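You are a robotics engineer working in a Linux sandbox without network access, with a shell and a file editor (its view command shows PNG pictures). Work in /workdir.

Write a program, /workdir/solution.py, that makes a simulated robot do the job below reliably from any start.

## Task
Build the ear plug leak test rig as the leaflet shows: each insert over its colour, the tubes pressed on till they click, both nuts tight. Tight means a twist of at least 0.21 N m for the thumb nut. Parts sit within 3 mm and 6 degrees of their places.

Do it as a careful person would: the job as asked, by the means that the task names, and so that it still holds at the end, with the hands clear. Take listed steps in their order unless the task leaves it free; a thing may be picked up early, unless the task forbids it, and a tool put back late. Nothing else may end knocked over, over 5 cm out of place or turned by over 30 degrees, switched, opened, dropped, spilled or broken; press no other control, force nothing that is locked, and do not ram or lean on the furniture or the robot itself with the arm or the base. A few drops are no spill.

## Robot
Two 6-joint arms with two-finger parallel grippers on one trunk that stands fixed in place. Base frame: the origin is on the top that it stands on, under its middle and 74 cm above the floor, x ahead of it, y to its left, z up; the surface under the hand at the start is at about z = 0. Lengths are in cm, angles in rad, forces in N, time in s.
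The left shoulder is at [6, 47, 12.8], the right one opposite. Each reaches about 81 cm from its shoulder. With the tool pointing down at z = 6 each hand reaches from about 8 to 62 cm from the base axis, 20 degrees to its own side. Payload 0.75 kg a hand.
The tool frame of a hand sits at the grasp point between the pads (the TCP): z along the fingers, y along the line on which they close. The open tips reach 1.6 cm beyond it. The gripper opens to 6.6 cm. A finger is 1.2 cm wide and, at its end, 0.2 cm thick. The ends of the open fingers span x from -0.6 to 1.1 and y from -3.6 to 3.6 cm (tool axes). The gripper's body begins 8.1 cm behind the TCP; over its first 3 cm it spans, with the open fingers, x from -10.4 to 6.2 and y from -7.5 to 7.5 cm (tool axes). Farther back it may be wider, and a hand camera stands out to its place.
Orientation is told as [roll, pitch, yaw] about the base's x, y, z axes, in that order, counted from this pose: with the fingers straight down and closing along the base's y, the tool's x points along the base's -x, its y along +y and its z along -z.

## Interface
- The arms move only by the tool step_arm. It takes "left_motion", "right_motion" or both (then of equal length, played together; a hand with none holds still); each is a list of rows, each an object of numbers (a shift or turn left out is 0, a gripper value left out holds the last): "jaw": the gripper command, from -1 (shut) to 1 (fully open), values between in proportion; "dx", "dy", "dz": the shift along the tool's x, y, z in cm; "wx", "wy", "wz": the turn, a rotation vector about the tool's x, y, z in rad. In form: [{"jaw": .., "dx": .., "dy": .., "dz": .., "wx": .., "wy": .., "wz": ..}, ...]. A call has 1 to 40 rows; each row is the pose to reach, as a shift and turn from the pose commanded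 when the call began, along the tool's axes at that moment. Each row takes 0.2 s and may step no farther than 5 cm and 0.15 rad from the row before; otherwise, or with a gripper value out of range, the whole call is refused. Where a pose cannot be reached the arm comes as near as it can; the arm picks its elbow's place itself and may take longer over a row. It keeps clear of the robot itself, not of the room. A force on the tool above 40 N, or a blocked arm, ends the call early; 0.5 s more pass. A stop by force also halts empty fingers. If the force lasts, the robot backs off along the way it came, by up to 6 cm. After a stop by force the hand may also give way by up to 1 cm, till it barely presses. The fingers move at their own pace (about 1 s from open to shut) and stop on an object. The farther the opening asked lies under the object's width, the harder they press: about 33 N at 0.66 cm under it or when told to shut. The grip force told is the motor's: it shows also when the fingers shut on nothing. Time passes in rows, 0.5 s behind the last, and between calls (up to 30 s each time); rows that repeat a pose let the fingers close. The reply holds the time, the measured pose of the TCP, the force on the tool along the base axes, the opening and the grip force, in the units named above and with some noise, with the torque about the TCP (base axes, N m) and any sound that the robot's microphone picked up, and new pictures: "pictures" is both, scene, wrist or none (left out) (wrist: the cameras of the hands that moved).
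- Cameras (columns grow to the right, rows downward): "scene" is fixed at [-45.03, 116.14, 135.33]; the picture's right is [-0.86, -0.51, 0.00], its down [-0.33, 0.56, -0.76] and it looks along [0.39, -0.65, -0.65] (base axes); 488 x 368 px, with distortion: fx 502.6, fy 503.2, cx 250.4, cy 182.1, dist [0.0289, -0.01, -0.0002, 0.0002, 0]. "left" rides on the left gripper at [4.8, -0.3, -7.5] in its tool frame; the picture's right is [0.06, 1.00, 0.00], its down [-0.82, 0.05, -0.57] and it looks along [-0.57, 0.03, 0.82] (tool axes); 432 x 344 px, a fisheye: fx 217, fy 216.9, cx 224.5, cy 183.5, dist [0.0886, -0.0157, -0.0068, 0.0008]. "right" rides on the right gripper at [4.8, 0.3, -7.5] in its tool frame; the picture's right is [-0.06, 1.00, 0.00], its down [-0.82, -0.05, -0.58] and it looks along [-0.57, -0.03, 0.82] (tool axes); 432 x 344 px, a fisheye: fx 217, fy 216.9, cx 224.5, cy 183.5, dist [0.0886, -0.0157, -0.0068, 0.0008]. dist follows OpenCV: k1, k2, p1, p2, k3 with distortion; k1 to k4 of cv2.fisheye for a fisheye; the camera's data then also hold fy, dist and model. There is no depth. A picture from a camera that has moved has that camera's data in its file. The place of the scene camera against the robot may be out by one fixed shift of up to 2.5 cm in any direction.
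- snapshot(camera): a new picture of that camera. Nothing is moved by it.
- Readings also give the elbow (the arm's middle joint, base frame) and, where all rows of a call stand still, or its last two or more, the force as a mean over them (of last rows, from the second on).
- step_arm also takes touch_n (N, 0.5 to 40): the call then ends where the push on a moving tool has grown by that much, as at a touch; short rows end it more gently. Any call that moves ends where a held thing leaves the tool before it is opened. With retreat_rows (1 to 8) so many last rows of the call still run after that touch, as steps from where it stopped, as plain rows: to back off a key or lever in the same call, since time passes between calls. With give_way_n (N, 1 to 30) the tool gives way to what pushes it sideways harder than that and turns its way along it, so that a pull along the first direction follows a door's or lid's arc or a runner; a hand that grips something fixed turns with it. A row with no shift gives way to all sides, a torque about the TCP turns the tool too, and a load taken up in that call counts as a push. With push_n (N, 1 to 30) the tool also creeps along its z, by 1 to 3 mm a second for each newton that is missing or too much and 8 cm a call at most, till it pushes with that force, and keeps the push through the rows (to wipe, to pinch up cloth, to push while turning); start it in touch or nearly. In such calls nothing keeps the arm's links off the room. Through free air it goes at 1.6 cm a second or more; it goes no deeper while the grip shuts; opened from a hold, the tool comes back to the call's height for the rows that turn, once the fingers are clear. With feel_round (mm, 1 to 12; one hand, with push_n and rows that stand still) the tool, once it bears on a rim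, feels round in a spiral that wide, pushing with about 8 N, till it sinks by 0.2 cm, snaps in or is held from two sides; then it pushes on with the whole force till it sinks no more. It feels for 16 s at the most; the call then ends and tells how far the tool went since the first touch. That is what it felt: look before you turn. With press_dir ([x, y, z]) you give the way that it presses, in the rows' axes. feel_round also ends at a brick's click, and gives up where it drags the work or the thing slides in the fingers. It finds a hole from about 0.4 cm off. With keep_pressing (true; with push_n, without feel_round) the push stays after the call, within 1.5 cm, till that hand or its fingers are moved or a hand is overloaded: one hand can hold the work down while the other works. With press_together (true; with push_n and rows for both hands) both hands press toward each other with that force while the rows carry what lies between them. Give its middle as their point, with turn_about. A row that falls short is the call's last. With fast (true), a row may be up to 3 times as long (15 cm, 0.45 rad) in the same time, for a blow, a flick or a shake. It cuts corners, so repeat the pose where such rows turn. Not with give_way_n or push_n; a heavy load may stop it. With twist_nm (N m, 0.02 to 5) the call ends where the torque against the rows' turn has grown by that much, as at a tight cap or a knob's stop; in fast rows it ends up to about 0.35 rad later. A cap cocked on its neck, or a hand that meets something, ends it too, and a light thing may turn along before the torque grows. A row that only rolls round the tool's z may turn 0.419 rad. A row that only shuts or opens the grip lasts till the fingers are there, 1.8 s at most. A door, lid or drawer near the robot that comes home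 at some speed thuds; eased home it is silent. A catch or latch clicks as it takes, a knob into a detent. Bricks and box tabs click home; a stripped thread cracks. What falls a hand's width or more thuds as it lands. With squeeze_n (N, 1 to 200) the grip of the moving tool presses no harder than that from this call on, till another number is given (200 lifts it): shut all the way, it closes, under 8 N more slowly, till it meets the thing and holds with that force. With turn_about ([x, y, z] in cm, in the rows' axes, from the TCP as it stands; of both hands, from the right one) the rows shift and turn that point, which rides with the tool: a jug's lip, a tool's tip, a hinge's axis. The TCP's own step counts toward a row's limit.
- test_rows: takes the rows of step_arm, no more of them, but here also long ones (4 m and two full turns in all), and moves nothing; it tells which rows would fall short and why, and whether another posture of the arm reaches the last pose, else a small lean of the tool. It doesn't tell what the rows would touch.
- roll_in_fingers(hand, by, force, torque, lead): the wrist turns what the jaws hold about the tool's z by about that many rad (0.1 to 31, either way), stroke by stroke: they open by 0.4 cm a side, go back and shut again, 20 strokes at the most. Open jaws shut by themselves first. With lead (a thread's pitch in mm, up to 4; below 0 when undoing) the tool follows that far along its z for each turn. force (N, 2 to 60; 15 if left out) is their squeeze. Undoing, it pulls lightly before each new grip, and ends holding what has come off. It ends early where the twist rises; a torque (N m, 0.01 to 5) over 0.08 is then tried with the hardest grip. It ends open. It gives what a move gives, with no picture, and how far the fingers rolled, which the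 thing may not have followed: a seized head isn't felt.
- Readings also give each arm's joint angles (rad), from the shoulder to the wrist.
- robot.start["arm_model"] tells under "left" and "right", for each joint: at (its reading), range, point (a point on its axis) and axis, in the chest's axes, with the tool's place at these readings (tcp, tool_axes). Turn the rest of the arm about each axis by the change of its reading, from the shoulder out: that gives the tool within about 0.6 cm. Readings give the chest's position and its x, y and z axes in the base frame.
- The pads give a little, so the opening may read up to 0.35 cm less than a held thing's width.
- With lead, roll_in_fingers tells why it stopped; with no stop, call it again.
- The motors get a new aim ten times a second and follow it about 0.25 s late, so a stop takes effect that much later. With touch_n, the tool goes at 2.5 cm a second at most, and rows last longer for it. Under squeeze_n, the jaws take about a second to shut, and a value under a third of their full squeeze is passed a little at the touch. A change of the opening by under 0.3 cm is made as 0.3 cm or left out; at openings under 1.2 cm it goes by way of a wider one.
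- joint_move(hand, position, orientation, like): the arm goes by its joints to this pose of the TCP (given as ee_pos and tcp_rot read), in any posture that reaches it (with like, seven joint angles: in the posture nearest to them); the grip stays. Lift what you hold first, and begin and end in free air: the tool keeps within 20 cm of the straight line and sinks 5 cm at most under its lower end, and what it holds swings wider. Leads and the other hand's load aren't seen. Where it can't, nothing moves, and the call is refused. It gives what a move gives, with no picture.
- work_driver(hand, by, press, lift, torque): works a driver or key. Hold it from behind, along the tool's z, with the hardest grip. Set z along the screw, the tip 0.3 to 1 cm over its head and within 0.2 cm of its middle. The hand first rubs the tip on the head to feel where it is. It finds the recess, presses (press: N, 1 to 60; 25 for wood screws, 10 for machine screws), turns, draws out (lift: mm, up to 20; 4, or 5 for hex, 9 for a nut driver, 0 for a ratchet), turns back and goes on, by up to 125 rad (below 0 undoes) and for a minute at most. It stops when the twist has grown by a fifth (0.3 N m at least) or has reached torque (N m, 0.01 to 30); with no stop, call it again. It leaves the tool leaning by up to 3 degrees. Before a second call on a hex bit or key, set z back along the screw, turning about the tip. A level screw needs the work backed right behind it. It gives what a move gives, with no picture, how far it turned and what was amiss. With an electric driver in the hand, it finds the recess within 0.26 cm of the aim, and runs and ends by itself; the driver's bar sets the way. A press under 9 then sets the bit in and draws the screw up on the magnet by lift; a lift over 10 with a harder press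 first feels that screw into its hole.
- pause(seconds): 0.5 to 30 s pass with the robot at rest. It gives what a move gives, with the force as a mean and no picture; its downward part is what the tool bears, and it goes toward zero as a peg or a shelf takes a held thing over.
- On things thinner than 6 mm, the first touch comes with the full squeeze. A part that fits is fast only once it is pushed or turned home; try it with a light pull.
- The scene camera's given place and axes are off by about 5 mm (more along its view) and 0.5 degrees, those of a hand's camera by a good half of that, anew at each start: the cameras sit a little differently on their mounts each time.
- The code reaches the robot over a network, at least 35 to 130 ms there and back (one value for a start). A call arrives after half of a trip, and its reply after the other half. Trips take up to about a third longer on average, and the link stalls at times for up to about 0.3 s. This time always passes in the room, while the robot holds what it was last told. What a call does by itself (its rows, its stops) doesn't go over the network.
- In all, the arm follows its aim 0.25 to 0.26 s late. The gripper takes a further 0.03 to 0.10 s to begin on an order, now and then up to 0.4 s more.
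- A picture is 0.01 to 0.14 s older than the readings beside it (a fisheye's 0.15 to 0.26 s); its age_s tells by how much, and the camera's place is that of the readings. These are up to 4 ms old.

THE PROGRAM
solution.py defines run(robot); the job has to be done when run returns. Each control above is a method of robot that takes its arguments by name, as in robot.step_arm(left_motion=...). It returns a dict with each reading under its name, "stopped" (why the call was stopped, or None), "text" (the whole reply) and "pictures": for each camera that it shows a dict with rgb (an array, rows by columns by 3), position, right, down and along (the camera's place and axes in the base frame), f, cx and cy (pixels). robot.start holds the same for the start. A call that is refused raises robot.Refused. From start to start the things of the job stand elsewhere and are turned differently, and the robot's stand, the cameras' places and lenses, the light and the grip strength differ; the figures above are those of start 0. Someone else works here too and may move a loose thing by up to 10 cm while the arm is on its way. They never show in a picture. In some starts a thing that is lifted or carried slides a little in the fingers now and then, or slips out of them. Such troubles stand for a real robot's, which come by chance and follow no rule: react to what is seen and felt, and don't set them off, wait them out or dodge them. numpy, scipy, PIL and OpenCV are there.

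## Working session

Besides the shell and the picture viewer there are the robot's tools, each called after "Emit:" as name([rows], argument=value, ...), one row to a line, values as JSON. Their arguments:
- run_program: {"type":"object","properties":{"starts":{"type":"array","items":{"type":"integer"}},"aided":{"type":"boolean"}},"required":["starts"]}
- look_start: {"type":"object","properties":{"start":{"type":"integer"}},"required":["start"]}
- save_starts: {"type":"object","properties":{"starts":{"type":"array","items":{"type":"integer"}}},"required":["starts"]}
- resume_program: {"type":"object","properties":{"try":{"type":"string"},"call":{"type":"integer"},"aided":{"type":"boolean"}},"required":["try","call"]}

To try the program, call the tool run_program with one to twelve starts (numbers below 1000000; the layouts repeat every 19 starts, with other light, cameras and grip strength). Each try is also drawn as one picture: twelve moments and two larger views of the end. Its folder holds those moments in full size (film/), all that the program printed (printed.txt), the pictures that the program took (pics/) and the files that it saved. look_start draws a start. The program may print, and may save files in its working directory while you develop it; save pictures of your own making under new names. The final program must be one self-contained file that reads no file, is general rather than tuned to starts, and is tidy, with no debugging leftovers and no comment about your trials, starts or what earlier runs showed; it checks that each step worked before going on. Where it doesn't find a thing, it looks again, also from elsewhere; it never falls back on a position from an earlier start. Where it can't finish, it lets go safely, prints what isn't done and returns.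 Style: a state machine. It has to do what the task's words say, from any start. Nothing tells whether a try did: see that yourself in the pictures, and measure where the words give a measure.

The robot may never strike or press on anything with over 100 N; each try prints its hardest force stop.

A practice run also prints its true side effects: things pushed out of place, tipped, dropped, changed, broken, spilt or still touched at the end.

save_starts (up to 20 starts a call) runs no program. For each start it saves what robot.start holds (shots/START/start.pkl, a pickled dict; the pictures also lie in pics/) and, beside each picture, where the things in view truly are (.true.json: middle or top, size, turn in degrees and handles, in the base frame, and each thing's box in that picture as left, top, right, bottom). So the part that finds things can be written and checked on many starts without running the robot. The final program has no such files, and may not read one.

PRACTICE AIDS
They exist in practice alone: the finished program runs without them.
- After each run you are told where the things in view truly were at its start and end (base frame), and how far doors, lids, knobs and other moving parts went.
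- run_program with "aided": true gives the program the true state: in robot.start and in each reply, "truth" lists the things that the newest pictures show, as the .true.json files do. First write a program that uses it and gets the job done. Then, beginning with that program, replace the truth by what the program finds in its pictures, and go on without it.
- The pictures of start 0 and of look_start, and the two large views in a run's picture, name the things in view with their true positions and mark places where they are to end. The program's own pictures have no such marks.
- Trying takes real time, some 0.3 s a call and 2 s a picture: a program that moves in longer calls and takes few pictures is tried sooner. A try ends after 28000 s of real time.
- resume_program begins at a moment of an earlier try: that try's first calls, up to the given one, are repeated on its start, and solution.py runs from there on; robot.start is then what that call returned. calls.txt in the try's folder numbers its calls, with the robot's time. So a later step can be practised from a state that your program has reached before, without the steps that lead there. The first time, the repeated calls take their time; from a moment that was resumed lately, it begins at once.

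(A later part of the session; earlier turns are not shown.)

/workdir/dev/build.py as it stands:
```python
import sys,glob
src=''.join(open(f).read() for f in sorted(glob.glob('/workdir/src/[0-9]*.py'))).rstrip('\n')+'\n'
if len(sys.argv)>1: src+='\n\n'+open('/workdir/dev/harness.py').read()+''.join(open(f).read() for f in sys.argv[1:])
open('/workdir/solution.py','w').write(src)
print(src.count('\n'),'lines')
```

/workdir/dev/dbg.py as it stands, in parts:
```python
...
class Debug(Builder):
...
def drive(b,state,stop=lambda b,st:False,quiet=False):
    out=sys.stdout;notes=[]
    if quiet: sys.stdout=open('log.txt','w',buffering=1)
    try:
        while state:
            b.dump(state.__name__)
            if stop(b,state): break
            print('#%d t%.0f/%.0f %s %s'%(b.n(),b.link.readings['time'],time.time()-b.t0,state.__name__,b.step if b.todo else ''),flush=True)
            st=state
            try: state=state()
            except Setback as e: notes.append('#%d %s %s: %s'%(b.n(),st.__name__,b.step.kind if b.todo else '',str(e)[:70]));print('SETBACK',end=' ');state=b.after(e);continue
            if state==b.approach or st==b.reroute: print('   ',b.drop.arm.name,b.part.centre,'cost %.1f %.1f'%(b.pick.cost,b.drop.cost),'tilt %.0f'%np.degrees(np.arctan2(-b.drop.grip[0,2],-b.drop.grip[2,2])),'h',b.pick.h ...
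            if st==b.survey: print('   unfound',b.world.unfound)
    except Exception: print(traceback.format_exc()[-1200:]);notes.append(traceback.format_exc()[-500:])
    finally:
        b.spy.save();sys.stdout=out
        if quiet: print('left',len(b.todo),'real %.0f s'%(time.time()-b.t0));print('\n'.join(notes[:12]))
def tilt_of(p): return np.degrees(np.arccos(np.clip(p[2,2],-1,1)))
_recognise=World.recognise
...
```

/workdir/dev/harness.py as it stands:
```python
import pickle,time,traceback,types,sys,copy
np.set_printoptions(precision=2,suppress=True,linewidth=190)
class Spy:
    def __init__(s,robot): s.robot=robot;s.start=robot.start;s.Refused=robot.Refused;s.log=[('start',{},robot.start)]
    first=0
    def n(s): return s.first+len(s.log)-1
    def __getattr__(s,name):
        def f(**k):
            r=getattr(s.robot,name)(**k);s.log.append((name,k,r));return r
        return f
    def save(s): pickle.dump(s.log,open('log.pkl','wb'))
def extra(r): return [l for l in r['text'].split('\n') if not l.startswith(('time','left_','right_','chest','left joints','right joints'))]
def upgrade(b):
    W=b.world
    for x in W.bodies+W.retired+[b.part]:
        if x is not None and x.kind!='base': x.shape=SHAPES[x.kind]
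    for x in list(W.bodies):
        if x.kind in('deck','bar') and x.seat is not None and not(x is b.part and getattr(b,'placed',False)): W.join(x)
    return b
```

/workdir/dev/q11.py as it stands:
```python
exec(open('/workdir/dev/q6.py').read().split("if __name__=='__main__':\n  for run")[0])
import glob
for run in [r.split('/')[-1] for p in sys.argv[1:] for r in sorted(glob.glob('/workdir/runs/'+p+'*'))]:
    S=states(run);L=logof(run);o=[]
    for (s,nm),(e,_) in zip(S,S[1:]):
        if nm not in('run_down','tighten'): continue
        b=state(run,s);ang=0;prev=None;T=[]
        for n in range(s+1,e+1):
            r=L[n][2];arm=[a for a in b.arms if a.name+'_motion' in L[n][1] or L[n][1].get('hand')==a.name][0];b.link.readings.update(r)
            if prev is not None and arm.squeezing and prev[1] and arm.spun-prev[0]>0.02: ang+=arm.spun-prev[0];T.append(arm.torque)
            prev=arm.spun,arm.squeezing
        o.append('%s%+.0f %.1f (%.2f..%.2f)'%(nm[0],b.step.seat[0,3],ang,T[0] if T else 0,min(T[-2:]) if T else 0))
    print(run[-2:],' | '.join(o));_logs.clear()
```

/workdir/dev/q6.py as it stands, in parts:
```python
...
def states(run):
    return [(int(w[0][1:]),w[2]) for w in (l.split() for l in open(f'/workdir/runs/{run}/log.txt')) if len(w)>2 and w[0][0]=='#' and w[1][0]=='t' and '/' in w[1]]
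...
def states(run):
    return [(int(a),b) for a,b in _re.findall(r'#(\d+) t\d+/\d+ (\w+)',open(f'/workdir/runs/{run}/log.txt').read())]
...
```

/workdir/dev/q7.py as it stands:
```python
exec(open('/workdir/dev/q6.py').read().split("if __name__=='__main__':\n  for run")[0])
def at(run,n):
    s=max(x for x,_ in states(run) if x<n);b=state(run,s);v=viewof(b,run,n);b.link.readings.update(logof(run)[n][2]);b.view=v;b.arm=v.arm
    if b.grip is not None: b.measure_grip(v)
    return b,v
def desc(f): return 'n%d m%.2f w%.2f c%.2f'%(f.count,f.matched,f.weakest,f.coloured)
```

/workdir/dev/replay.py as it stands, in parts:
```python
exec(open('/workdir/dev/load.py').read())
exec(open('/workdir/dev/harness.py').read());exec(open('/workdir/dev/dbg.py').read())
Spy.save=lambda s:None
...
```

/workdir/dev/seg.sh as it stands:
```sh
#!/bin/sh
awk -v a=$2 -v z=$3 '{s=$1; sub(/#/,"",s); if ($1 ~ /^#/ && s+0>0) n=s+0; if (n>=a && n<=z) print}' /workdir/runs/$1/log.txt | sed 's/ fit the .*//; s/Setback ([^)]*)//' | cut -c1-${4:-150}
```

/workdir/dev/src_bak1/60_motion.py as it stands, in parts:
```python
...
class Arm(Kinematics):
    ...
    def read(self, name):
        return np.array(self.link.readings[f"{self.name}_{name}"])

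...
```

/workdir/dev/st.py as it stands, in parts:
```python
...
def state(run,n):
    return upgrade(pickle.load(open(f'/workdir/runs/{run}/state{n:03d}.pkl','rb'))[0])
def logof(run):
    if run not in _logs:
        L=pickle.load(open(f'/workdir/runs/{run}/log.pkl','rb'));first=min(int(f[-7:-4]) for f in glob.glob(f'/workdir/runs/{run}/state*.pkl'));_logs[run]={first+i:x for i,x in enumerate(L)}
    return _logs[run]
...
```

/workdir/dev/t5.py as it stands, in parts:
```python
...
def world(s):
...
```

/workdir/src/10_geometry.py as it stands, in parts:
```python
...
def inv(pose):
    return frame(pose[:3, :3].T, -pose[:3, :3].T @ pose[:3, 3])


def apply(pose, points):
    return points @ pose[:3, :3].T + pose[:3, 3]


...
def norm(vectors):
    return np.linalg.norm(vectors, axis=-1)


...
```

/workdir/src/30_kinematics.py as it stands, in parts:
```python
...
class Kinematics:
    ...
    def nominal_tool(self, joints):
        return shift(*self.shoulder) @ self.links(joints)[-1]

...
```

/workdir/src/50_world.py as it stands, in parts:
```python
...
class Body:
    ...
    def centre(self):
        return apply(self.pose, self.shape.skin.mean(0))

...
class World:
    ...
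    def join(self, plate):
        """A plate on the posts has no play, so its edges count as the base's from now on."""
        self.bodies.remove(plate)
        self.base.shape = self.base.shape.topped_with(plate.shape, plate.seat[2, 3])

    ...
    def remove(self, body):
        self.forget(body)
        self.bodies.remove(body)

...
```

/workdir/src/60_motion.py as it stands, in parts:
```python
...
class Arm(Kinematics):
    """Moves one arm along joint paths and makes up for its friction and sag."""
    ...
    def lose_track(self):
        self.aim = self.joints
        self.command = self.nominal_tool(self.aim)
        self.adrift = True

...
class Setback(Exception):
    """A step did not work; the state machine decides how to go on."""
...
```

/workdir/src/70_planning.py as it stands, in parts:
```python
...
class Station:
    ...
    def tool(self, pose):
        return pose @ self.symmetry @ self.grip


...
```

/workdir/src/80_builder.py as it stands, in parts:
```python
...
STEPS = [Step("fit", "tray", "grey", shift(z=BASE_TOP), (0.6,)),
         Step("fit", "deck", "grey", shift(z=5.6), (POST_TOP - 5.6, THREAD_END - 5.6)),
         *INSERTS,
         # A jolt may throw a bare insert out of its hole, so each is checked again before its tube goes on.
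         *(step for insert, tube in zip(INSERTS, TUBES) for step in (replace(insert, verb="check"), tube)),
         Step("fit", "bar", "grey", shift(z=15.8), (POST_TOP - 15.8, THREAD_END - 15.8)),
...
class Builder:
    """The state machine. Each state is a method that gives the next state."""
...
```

```bash
cd /workdir; cat > dev/q12.py <<'EOF'
exec(open('/workdir/dev/q7.py').read())
import glob
for d in [r for p in sys.argv[1:] for r in sorted(glob.glob('/workdir/runs/'+p+'*'))]:
    run=d.split('/')[-1]
    try: S=states(run);L=logof(run)
    except Exception: continue
    for n,(name,k,r) in (L.items() if isinstance(L,dict) else enumerate(L)):
        if n and r['stopped']:
            s,nm=max(x for x in S if x[0]<n);b=state(run,s);a=b.arm.name
            print(run[-2:],n,nm,b.part.kind,r['stopped'][:40],'from',L[n-1][2][a+'_ee_pos'],'to',r[a+'_ee_pos'],'dt %.1f'%(r['time']-L[n-1][2]['time']),'rig',b.world.base.centre[:2].round(0),re.findall('heard:.*',r['text']))
    _logs.clear()
EOF
python dev/q12.py 045 046 047 2>&1 | cut -c1-220
```

```text
26 571 press tube stopped in row 2 (left hand): the force  from [29.09, -44.47, 28.02] to [29.09, -44.47, 28.02] dt 1.0 rig [28. -4.] []
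26 883 press tube stopped in row 3 (left hand): the force  from [29.07, -44.46, 28.02] to [29.07, -44.46, 28.03] dt 1.2 rig [28. -4.] []
40 668 run_down nut stopped in row 17 (right hand): the held from [29.47, 45.06, 28.24] to [29.47, 45.05, 28.24] dt 4.8 rig [28. -4.] []
40 682 run_down nut stopped in row 8 (right hand): the held  from [27.85, -13.89, 19.65] to [27.93, -14.38, 19.7] dt 3.0 rig [29. -5.] []
40 696 run_down nut stopped in row 6 (right hand): the held  from [28.14, -12.59, 19.62] to [28.3, -13.09, 19.62] dt 2.5 rig [29. -4.] []
40 709 run_down nut stopped in row 12 (right hand): the held from [27.77, -11.51, 19.63] to [27.54, -11.57, 19.71] dt 3.9 rig [29. -3.] []
40 710 recover nut stopped (right hand): the held thing lef from [27.54, -11.57, 19.71] to [27.45, -11.54, 19.71] dt 0.7 rig [29. -3.] []
40 725 run_down nut stopped in row 7 (right hand): the held  from [29.25, -11.0, 19.67] to [29.43, -11.65, 19.67] dt 2.7 rig [30. -2.] []
40 738 run_down nut stopped in row 7 (right hand): the held  from [29.61, -9.82, 19.64] to [29.79, -10.4, 19.64] dt 2.5 rig [30. -1.] []
40 755 run_down nut stopped in row 12 (right hand): the held from [29.69, -8.77, 19.61] to [29.1, -8.38, 19.64] dt 3.7 rig [30.  0.] []
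40 781 grasp nut stopped in row 12 (right hand): the held from [30.11, -8.23, 19.7] to [30.3, -8.24, 25.18] dt 3.2 rig [31.  1.] []
43 475 seat tube stopped in row 13 (right hand): the forc from [27.27, -0.98, 19.95] to [27.29, -0.95, 19.8] dt 3.6 rig [28. -2.] []
43 487 seat tube stopped in row 13 (right hand): the forc from [27.26, -1.1, 19.81] to [27.23, -1.09, 19.71] dt 3.7 rig [28. -2.] []
44 684 grasp nut stopped in row 10 (left hand): the held  from [42.49, 18.26, 1.74] to [42.29, 18.16, 6.37] dt 3.1 rig [ 34. -15.] []
50 427 carry nut stopped in row 14 (left hand): the held  from [7.53, 6.83, 7.48] to [19.57, 7.83, 18.42] dt 4.3 rig [28.  3.] ['heard: thud']
51 412 arrive bar stopped in row 13 (right hand): the held from [17.57, -3.04, 23.11] to [31.95, -2.75, 23.52] dt 4.1 rig [33. -2.] []
54 393 grasp bar stopped in row 12 (right hand): the held from [35.79, -28.28, 2.04] to [35.78, -28.42, 7.25] dt 3.3 rig [32. -1.] []
56 107 seat deck stopped in row 9 (left hand): the held t from [22.19, 8.42, 6.82] to [22.17, 8.41, 6.03] dt 2.3 rig [33. -9.] []
56 454 carry bar stopped in row 12 (right hand): the held from [37.05, -31.69, 7.23] to [33.84, -23.44, 21.42] dt 3.9 rig [33. -7.] ['heard: thud']
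59 90 grasp deck stopped in row 9 (left hand): the held t from [31.44, 19.45, 1.98] to [31.37, 19.64, 5.72] dt 2.8 rig [28. -4.] []
```

```bash
cd /workdir; cat > dev/x10.py <<'EOF'
SHARE={'tray':0.5,'deck':0.5,'insert':0.3,'tube':0.35,'bar':0.5,'nut':0.45}
def run(robot):
    b=Debug(robot);rng=np.random.default_rng(int(abs(sum(robot.start['left_force'])*1000+robot.start['right_ee_pos'][0]*7919+robot.start['pictures']['scene']['rgb'].sum()%9973)))
    b.todo=[s for s in STEPS if s.verb!='tighten'];victims={s for s in b.todo if s.verb=='fit' and rng.random()<SHARE[s.kind]};_send=Arm.send
    Debug.run_down=Builder.advance
    def send(arm,commands,jaw=None,picture=False,**o):
        if b.grip is not None and b.todo and b.step in victims and len(commands)>=8 and jaw is None and norm((arm.nominal_tool(commands[0])-arm.nominal_tool(commands[-1]))[:3,3])>4 and rng.random()<0.45:
            k=rng.integers(5,len(commands));victims.remove(b.step)
            _send(arm,commands[:k]);p=(arm.tool(arm.joints)@inv(b.grip))[:3,3]
            _send(arm,[commands[k-1]]*4,jaw=1);_send(arm,[commands[k-1]]*7,jaw=-1);arm.lose_track()
            raise Setback('DROP at %s rig %s'%(p.round(0),apply(inv(b.world.base.pose),p)[:2].round(0)))
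        return _send(arm,commands,jaw,picture,**o)
    Arm.send=send
    drive(b,b.survey,quiet=True)
EOF
python - <<'EOF'
s=open('/workdir/dev/dbg.py').read()
s=s.replace("print('\\n'.join(notes[:12]))","print('\\n'.join([x for k,x in enumerate(notes) if k==0 or x.split(' ',1)[1]!=notes[k-1].split(' ',1)[1]][:14]))")
open('/workdir/dev/dbg.py','w').write(s)
EOF
python dev/build.py dev/dbg.py dev/x10.py; rm -rf runs/04[0-4]_* runs/03*
```

```text
2227 lines
```

Emit:
run_program(starts=[76,77,78,79,80,81,82,83])

```text
start 76: the program ran to its end; ended at 515 s after 163 calls; force stops 0; side effects: none; picture: runs/059_start76/film.png
truly, at the start (base frame, cm): leak rig base middle [32.3, -1.0, 9.5], turned -80.0 degrees; drip tray middle [17.8, 3.5, 1.3], turned -78.0 degrees; deck plate middle [35.0, 16.0, 0.5], turned 0.0 degrees; canal insert middle [6.1, -7.5, 2.2], turned -169.0 degrees; canal insert middle [27.0, -17.4, 2.2], turned -14.0 degrees; canal insert middle [36.4, 26.8, 2.2], turned -58.0 degrees; clamp bar middle [41.6, -35.2, 0.6], turned 74.0 degrees; water tube middle [45.5, 7.4, 1.5], turned 37.0 degrees; water tube middle [45.1, -2.0, 1.5], turned -97.0 degrees; water tube middle [17.5, -37.2, 1.5], turned 165.0 degrees; thumb nut middle [29.2, 24.5, 0.8], turned 117.0 degrees; thumb nut middle [12.8, 17.3, 0.8], turned -146.0 degrees; teal swim shirt middle [33.3, 62.0, 3.0], its own corners (two of the hem, then the upper outer ends) [[25.6, 64.1, 0.2], [32.2, 59.1, 0.5], [32.1, 53.4, 0.1], [27.8, 70.9, 0.1]], the middle of its top edge [43.2, 59.5, 0.9], 18% lying open
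truly, at the end (base frame, cm): leak rig base middle [32.3, -1.0, 9.5], turned -80.0 degrees; drip tray middle [32.3, -1.1, 2.9], turned -80.0 degrees; deck plate middle [44.5, 11.5, 2.3], turned 78.0 degrees; canal insert middle [6.1, -7.5, 2.2], turned -169.0 degrees; canal insert middle [27.0, -17.4, 2.2], turned -14.0 degrees; canal insert middle [36.4, 26.8, 2.2], turned -58.0 degrees; clamp bar middle [41.6, -35.2, 0.6], turned 74.0 degrees; water tube middle [47.7, 8.0, 1.5], turned 29.0 degrees; water tube middle [19.9, -8.1, 1.5], turned 0.0 degrees; water tube middle [17.5, -37.2, 1.5], turned 165.0 degrees; thumb nut middle [29.2, 24.5, 0.8], turned 117.0 degrees; thumb nut middle [12.8, 17.3, 0.8], turned -146.0 degrees; teal swim shirt middle [33.3, 62.0, 3.0], its own corners (two of the hem, then the upper outer ends) [[25.6, 64.1, 0.2], [32.2, 59.1, 0.5], [32.1, 53.4, 0.1], [27.8, 70.9, 0.1]], the middle of its top edge [43.2, 59.5, 0.9], 18% lying open
left 13 real 565 s
#82 carry deck: DROP at [43. 10. 21.] rig [-9. 12.]
#144 choose deck: no grip brings the part to its place

start 77: the program ran to its end; ended at 722 s after 241 calls; force stops 0; side effects: none; picture: runs/059_start77/film.png
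truly, at the start (base frame, cm): leak rig base middle [36.8, -4.9, 9.5], turned -91.0 degrees; drip tray middle [18.8, -11.3, 1.3], turned -71.0 degrees; deck plate middle [40.7, 20.8, 0.5], turned 86.0 degrees; canal insert middle [18.7, 4.0, 2.2], turned 42.0 degrees; canal insert middle [45.1, -39.1, 2.2], turned 29.0 degrees; canal insert middle [27.9, 12.5, 2.2], turned 75.0 degrees; clamp bar middle [23.8, -28.0, 0.6], turned -22.0 degrees; water tube middle [21.2, -42.0, 1.5], turned 3.0 degrees; water tube middle [43.9, -23.6, 1.5], turned -32.0 degrees; water tube middle [33.4, -45.3, 1.5], turned -111.0 degrees; thumb nut middle [45.8, -8.2, 0.8], turned -51.0 degrees; thumb nut middle [18.8, 19.7, 0.8], turned 36.0 degrees; teal swim shirt middle [33.3, 57.0, 3.0], its own corners (two of the hem, then the upper outer ends) [[25.6, 59.1, 0.2], [32.2, 54.1, 0.5], [32.1, 48.4, 0.1], [27.8, 65.9, 0.1]], the middle of its top edge [43.2, 54.5, 0.9], 18% lying open
truly, at the end (base frame, cm): leak rig base middle [36.7, -3.8, 9.5], turned -91.0 degrees; drip tray middle [36.9, -3.7, 2.9], turned -91.0 degrees; deck plate middle [36.7, -3.7, 6.1], turned 89.0 degrees; canal insert middle [6.9, 1.4, 1.6], turned -180.0 degrees; canal insert middle [45.1, -39.1, 2.2], turned 29.0 degrees; canal insert middle [27.9, 12.5, 2.2], turned 75.0 degrees; clamp bar middle [23.8, -28.0, 0.6], turned -22.0 degrees; water tube middle [21.2, -42.0, 1.5], turned 3.0 degrees; water tube middle [43.9, -23.6, 1.5], turned -32.0 degrees; water tube middle [33.4, -45.3, 1.5], turned -111.0 degrees; thumb nut middle [15.9, -6.2, 0.8], turned -142.0 degrees; thumb nut middle [18.8, 19.7, 0.8], turned 36.0 degrees; teal swim shirt middle [33.3, 57.0, 3.0], its own corners (two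 of the hem, then the upper outer ends) [[25.6, 59.1, 0.2], [32.2, 54.1, 0.5], [32.1, 48.4, 0.1], [27.8, 65.9, 0.1]], the middle of its top edge [43.2, 54.5, 0.9], 18% lying open
left 12 real 756 s
#198 arrive insert: DROP at [33.  1. 13.] rig [-5. -4.]
#222 choose insert: no grip brings the part to its place

start 78: the program ran to its end; ended at 1714 s after 684 calls; force stops 0; side effects: none; picture: runs/059_start78/film.png
truly, at the start (base frame, cm): leak rig base middle [28.0, -4.0, 9.5], turned -90.0 degrees; drip tray middle [13.9, 4.0, 1.3], turned 46.0 degrees; deck plate middle [30.2, 20.3, 0.5], turned -19.0 degrees; canal insert middle [11.5, -15.0, 2.2], turned 68.0 degrees; canal insert middle [27.1, -37.4, 2.2], turned -77.0 degrees; canal insert middle [13.9, 24.3, 2.2], turned 111.0 degrees; clamp bar middle [28.4, -26.3, 0.6], turned -8.0 degrees; water tube middle [5.2, -25.0, 1.5], turned 164.0 degrees; water tube middle [37.6, -2.0, 1.5], turned -56.0 degrees; water tube middle [37.3, -16.2, 1.5], turned 136.0 degrees; thumb nut middle [2.5, 13.9, 0.8], turned 80.0 degrees; thumb nut middle [37.5, 10.0, 0.8], turned -15.0 degrees; teal swim shirt middle [28.3, 62.0, 3.0], its own corners (two of the hem, then the upper outer ends) [[20.6, 64.1, 0.2], [27.2, 59.1, 0.5], [27.1, 53.4, 0.1], [22.8, 70.9, 0.1]], the middle of its top edge [38.1, 59.5, 0.9], 18% lying open
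truly, at the end (base frame, cm): leak rig base middle [27.9, -4.0, 9.5], turned -91.0 degrees; drip tray middle [28.0, -4.1, 2.9], turned 90.0 degrees; deck plate middle [27.8, -4.0, 6.1], turned -91.0 degrees; canal insert middle [27.9, 1.2, 7.8], turned -70.0 degrees; canal insert middle [27.9, -4.0, 7.8], turned -42.0 degrees; canal insert middle [27.8, -9.2, 7.8], turned -171.0 degrees; clamp bar middle [27.8, -3.9, 16.4], turned 90.0 degrees; water tube middle [27.9, 1.2, 11.8], turned -150.0 degrees; water tube middle [27.8, -9.2, 11.8], turned 158.0 degrees; water tube middle [27.9, -4.0, 11.8], turned -120.0 degrees; thumb nut middle [28.0, 5.8, 18.5], turned 166.0 degrees; thumb nut middle [27.8, -13.8, 18.5], turned -4.0 degrees; teal swim shirt middle [28.3, 62.0, 3.0], its own corners (two of the hem, then the upper outer ends) [[20.6, 64.1, 0.2], [27.2, 59.1, 0.5], [27.1, 53.4, 0.1], [22.8, 70.9, 0.1]], the middle of its top edge [38.1, 59.5, 0.9], 18% lying open
left 0 real 1832 s
#50 grasp tray: DROP at [14.  4.  5.] rig [ -8. -14.]
#417 carry tube: DROP at [ 14. -26.  13.] rig [ 22. -13.]

start 79: the program ran to its end; ended at 1446 s after 571 calls; force stops 0; side effects: none; picture: runs/059_start79/film.png
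truly, at the start (base frame, cm): leak rig base middle [26.7, -7.0, 9.5], turned -85.0 degrees; drip tray middle [21.4, 19.7, 1.3], turned 89.0 degrees; deck plate middle [37.9, 25.2, 0.5], turned -97.0 degrees; canal insert middle [39.2, -9.7, 2.2], turned 59.0 degrees; canal insert middle [13.0, -17.5, 2.2], turned -137.0 degrees; canal insert middle [39.4, -1.2, 2.2], turned 101.0 degrees; clamp bar middle [33.0, -28.5, 0.6], turned 0.0 degrees; water tube middle [33.0, -38.4, 1.5], turned -114.0 degrees; water tube middle [13.1, -4.1, 1.5], turned -76.0 degrees; water tube middle [42.1, -21.4, 1.5], turned -137.0 degrees; thumb nut middle [29.1, 20.8, 0.8], turned 135.0 degrees; thumb nut middle [13.1, 26.5, 0.8], turned -179.0 degrees; leak rig leaflet middle [55.4, -4.0, 13.3], turned -90.0 degrees
truly, at the end (base frame, cm): leak rig base middle [26.7, -7.0, 9.5], turned -85.0 degrees; drip tray middle [26.8, -7.1, 2.9], turned 95.0 degrees; deck plate middle [26.7, -6.9, 6.1], turned -85.0 degrees; canal insert middle [26.2, -1.7, 7.8], turned -62.0 degrees; canal insert middle [26.7, -6.9, 7.8], turned -146.0 degrees; canal insert middle [27.1, -12.1, 7.8], turned 76.0 degrees; clamp bar middle [26.7, -6.9, 16.4], turned 95.0 degrees; water tube middle [26.2, -1.7, 11.8], turned 35.0 degrees; water tube middle [27.1, -12.1, 11.8], turned 20.0 degrees; water tube middle [26.7, -6.9, 11.8], turned -118.0 degrees; thumb nut middle [25.9, 2.8, 18.5], turned 108.0 degrees; thumb nut middle [27.5, -16.7, 18.5], turned -32.0 degrees
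left 0 real 1548 s
#498 arrive nut: DROP at [ 28. -17.  21.] rig [10. -0.]
#518 check nut: the part is not in its place

start 80: the program ran to its end; ended at 1496 s after 600 calls; force stops 0; side effects: none; picture: runs/059_start80/film.png
truly, at the start (base frame, cm): leak rig base middle [28.0, -2.6, 9.5], turned -88.0 degrees; drip tray middle [13.5, -0.4, 1.3], turned -120.0 degrees; deck plate middle [27.0, 19.7, 0.5], turned -10.0 degrees; canal insert middle [14.4, -32.0, 2.2], turned 171.0 degrees; canal insert middle [18.8, -19.4, 2.2], turned -172.0 degrees; canal insert middle [40.0, -3.5, 2.2], turned 101.0 degrees; clamp bar middle [21.3, -37.2, 0.6], turned -88.0 degrees; water tube middle [4.3, -16.7, 1.5], turned -126.0 degrees; water tube middle [39.6, 8.0, 1.5], turned -19.0 degrees; water tube middle [33.3, -32.6, 1.5], turned 33.0 degrees; thumb nut middle [14.3, 30.6, 0.8], turned 44.0 degrees; thumb nut middle [10.1, 13.7, 0.8], turned 104.0 degrees; leak rig leaflet middle [54.8, -5.0, 13.3], turned -90.0 degrees
truly, at the end (base frame, cm): leak rig base middle [28.0, -2.6, 9.5], turned -88.0 degrees; drip tray middle [28.0, -2.7, 2.9], turned -88.0 degrees; deck plate middle [27.9, -2.6, 6.1], turned -88.0 degrees; canal insert middle [27.7, 2.7, 7.8], turned 83.0 degrees; canal insert middle [27.9, -2.6, 7.8], turned 173.0 degrees; canal insert middle [28.1, -7.8, 7.8], turned 17.0 degrees; clamp bar middle [27.9, -2.5, 16.4], turned 92.0 degrees; water tube middle [27.9, -2.6, 11.8], turned 52.0 degrees; water tube middle [28.1, -7.8, 11.8], turned 13.0 degrees; water tube middle [27.7, 2.7, 11.8], turned -133.0 degrees; thumb nut middle [28.3, -12.4, 18.5], turned 143.0 degrees; thumb nut middle [27.6, 7.2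, 18.5], turned 125.0 degrees; teal swim shirt middle [28.3, 62.0, 3.0], its own corners (two of the hem, then the upper outer ends) [[20.6, 64.1, 0.2], [27.2, 59.1, 0.5], [27.1, 53.4, 0.1], [22.8, 70.9, 0.1]], the middle of its top edge [38.2, 59.5, 0.9], 18% lying open
left 0 real 1562 s
#86 grasp deck: DROP at [27. 20.  2.] rig [-22.  -0.]
#259 grasp tube: DROP at [ 32. -29.   2.] rig [27.  2.]
#513 carry nut: DROP at [11. 13.  6.] rig [-17. -17.]

start 81: the program ran to its end; ended at 1531 s after 549 calls; force stops 0; side effects: none; picture: runs/059_start81/film.png
truly, at the start (base frame, cm): leak rig base middle [27.7, -1.4, 9.5], turned 89.0 degrees; drip tray middle [18.3, -0.3, 1.3], turned -89.0 degrees; deck plate middle [15.1, 32.0, 0.5], turned -167.0 degrees; canal insert middle [26.6, -40.6, 2.2], turned 175.0 degrees; canal insert middle [21.7, -28.0, 2.2], turned 11.0 degrees; canal insert middle [40.1, 20.8, 2.2], turned -159.0 degrees; clamp bar middle [10.6, -18.7, 0.6], turned -170.0 degrees; water tube middle [35.5, -37.1, 1.5], turned -20.0 degrees; water tube middle [38.1, 0.2, 1.5], turned -72.0 degrees; water tube middle [38.8, -10.1, 1.5], turned -62.0 degrees; thumb nut middle [7.8, -6.0, 0.8], turned 151.0 degrees; thumb nut middle [22.9, 18.0, 0.8], turned 97.0 degrees; leak rig leaflet middle [55.2, -8.4, 13.3], turned -90.0 degrees
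truly, at the end (base frame, cm): leak rig base middle [27.7, -1.4, 9.5], turned 89.0 degrees; drip tray middle [27.7, -1.3, 2.9], turned -91.0 degrees; deck plate middle [27.6, -1.4, 6.1], turned 89.0 degrees; canal insert middle [27.6, -6.6, 7.8], turned -148.0 degrees; canal insert middle [27.6, -1.4, 7.8], turned 72.0 degrees; canal insert middle [27.7, 3.8, 7.8], turned 148.0 degrees; clamp bar middle [10.6, -18.7, 0.6], turned -170.0 degrees; water tube middle [34.4, -10.2, 1.5], turned -7.0 degrees; water tube middle [27.6, -6.6, 11.8], turned -34.0 degrees; water tube middle [27.6, -1.4, 11.8], turned -62.0 degrees; thumb nut middle [7.8, -6.0, 0.8], turned 151.0 degrees; thumb nut middle [22.9, 18.0, 0.8], turned 97.0 degrees; teal swim shirt middle [28.3, 62.0, 3.0], its own corners (two of the hem, then the upper outer ends) [[20.6, 64.1, 0.2], [27.2, 59.1, 0.5], [27.1, 53.4, 0.1], [22.8, 70.9, 0.1]], the middle of its top edge [38.1, 59.5, 0.9], 18% lying open
left 4 real 1618 s
#51 grasp tray: DROP at [19. -0.  5.] rig [1. 9.]
#118 grasp deck: DROP at [16. 32.  5.] rig [33. 13.]
#240 approach insert: the part is not where it was
#331 carry tube: DROP at [ 38. -10.  17.] rig [ -8. -10.]
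#528 choose tube: no grip brings the part to its place

start 82: the program ran to its end; ended at 2643 s after 960 calls; force stops 0; side effects: none; picture: runs/059_start82/film.png
truly, at the start (base frame, cm): leak rig base middle [33.4, -13.7, 9.5], turned 150.0 degrees; drip tray middle [11.1, -10.5, 1.3], turned -99.0 degrees; deck plate middle [33.8, 29.4, 0.5], turned 5.0 degrees; canal insert middle [34.0, 8.9, 2.2], turned -141.0 degrees; canal insert middle [19.4, -30.7, 2.2], turned -144.0 degrees; canal insert middle [34.0, 17.0, 2.2], turned 138.0 degrees; clamp bar middle [36.2, -41.0, 0.6], turned -87.0 degrees; water tube middle [28.0, -31.8, 1.5], turned -38.0 degrees; water tube middle [44.2, -9.3, 1.5], turned 145.0 degrees; water tube middle [45.1, 6.5, 1.5], turned -96.0 degrees; thumb nut middle [42.2, 16.7, 0.8], turned -38.0 degrees; thumb nut middle [21.9, 13.9, 0.8], turned -58.0 degrees; leak rig leaflet middle [60.4, -9.0, 13.3], turned -90.0 degrees
truly, at the end (base frame, cm): leak rig base middle [33.5, -13.7, 9.5], turned 150.0 degrees; drip tray middle [33.5, -13.5, 2.9], turned 150.0 degrees; deck plate middle [33.5, -13.6, 6.1], turned 150.0 degrees; canal insert middle [38.0, -16.1, 7.8], turned -86.0 degrees; canal insert middle [33.4, -13.6, 7.8], turned 161.0 degrees; canal insert middle [28.9, -11.0, 7.8], turned 7.0 degrees; clamp bar middle [33.4, -13.6, 16.4], turned 150.0 degrees; water tube middle [33.4, -13.6, 11.8], turned 72.0 degrees; water tube middle [28.9, -11.0, 11.8], turned -142.0 degrees; water tube middle [38.0, -16.1, 11.8], turned 23.0 degrees; thumb nut middle [25.0, -8.8, 18.5], turned -105.0 degrees; thumb nut middle [42.0, -18.5, 18.5], turned -84.0 degrees
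left 0 real 2566 s
#51 grasp tray: DROP at [ 11. -10.   5.] rig [21.  9.]
#115 arrive deck: the arm has stopped (stopped in row 17 (left hand): the held thing lef
#258 carry insert: DROP at [ 34. -10.  14.] rig [ 2. -3.]
#382 check insert: the part is not in its place
#533 arrive tube: DROP at [ 34. -12.  16.] rig [ 1. -2.]
#647 check insert: the part is not in its place
#714 choose tube: no grip brings the part to its place
#762 carry tube: DROP at [26.  9.  8.] rig [ 18. -16.]
#851 grasp bar: DROP at [ 36. -41.   5.] rig [-16.  22.]
#952 carry nut: DROP at [25. -9. 21.] rig [10. -0.]

start 83: the program ran to its end; ended at 3520 s after 1101 calls; force stops 0; side effects: none; picture: runs/059_start83/film.png
truly, at the start (base frame, cm): leak rig base middle [28.0, -4.0, 9.5], turned -90.0 degrees; drip tray middle [17.9, -11.7, 1.3], turned -88.0 degrees; deck plate middle [30.4, 34.3, 0.5], turned -21.0 degrees; canal insert middle [33.4, -20.3, 2.2], turned 55.0 degrees; canal insert middle [38.4, -6.2, 2.2], turned 108.0 degrees; canal insert middle [16.6, 9.1, 2.2], turned -113.0 degrees; clamp bar middle [28.8, -36.4, 0.6], turned -66.0 degrees; water tube middle [7.7, -17.5, 1.5], turned -54.0 degrees; water tube middle [10.3, -30.9, 1.5], turned -164.0 degrees; water tube middle [37.6, 3.9, 1.5], turned 150.0 degrees; thumb nut middle [9.0, 0.5, 0.8], turned 174.0 degrees; thumb nut middle [31.7, 22.4, 0.8], turned -148.0 degrees; teal swim shirt middle [28.3, 62.0, 3.0], its own corners (two of the hem, then the upper outer ends) [[20.6, 64.1, 0.2], [27.2, 59.1, 0.5], [27.1, 53.4, 0.1], [22.8, 70.9, 0.1]], the middle of its top edge [38.1, 59.5, 0.9], 18% lying open; leak rig leaflet middle [54.1, -5.1, 13.3], turned -95.0 degrees
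truly, at the end (base frame, cm): leak rig base middle [28.0, -4.0, 9.5], turned -90.0 degrees; drip tray middle [28.1, -4.1, 2.9], turned -90.0 degrees; deck plate middle [28.0, -4.0, 6.1], turned -90.0 degrees; canal insert middle [28.0, 1.2, 7.8], turned 67.0 degrees; canal insert middle [28.0, -4.0, 7.8], turned 112.0 degrees; canal insert middle [28.0, -9.2, 7.8], turned -136.0 degrees; clamp bar middle [19.9, -13.4, 2.0], turned -72.0 degrees; water tube middle [28.0, 1.2, 11.8], turned 30.0 degrees; water tube middle [28.0, -4.0, 11.8], turned -119.0 degrees; water tube middle [28.0, -9.2, 11.8], turned -57.0 degrees; thumb nut middle [9.0, 0.5, 0.8], turned 174.0 degrees; thumb nut middle [31.7, 22.4, 0.8], turned -148.0 degrees; teal swim shirt middle [28.3, 62.0, 3.0], its own corners (two of the hem, then the upper outer ends) [[20.6, 64.1, 0.2], [27.2, 59.1, 0.5], [27.1, 53.4, 0.1], [22.8, 70.9, 0.1]], the middle of its top edge [38.1, 59.5, 0.9], 18% lying open
left 3 real 3114 s
#50 grasp tray: DROP at [ 18. -11.   3.] rig [  7. -10.]
#129 grasp deck: DROP at [30. 34.  5.] rig [-38.   2.]
#410 arrive tube: DROP at [22. -2. 22.] rig [-2. -6.]
#525 carry bar: DROP at [ 20. -13.  19.] rig [ 9. -8.]
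#585 search bar: the grey bar is nowhere to be seen
#753 search bar: there is no free way for the arm
#816 search bar: the grey bar is nowhere to be seen
```

```bash
cd /workdir && ls && wc -l src/*.py
```

```text
__pycache__
dev
pics
runs
shots
solution.py
src
src_bak_ctx3
src_bak_ctx4
src_bak_ctx5
src_bak_ctx6
start0
    97 src/10_geometry.py
   172 src/20_shapes.py
    88 src/30_kinematics.py
   237 src/40_vision.py
   332 src/50_world.py
   212 src/60_motion.py
   264 src/70_planning.py
   696 src/80_builder.py
  2098 total
```

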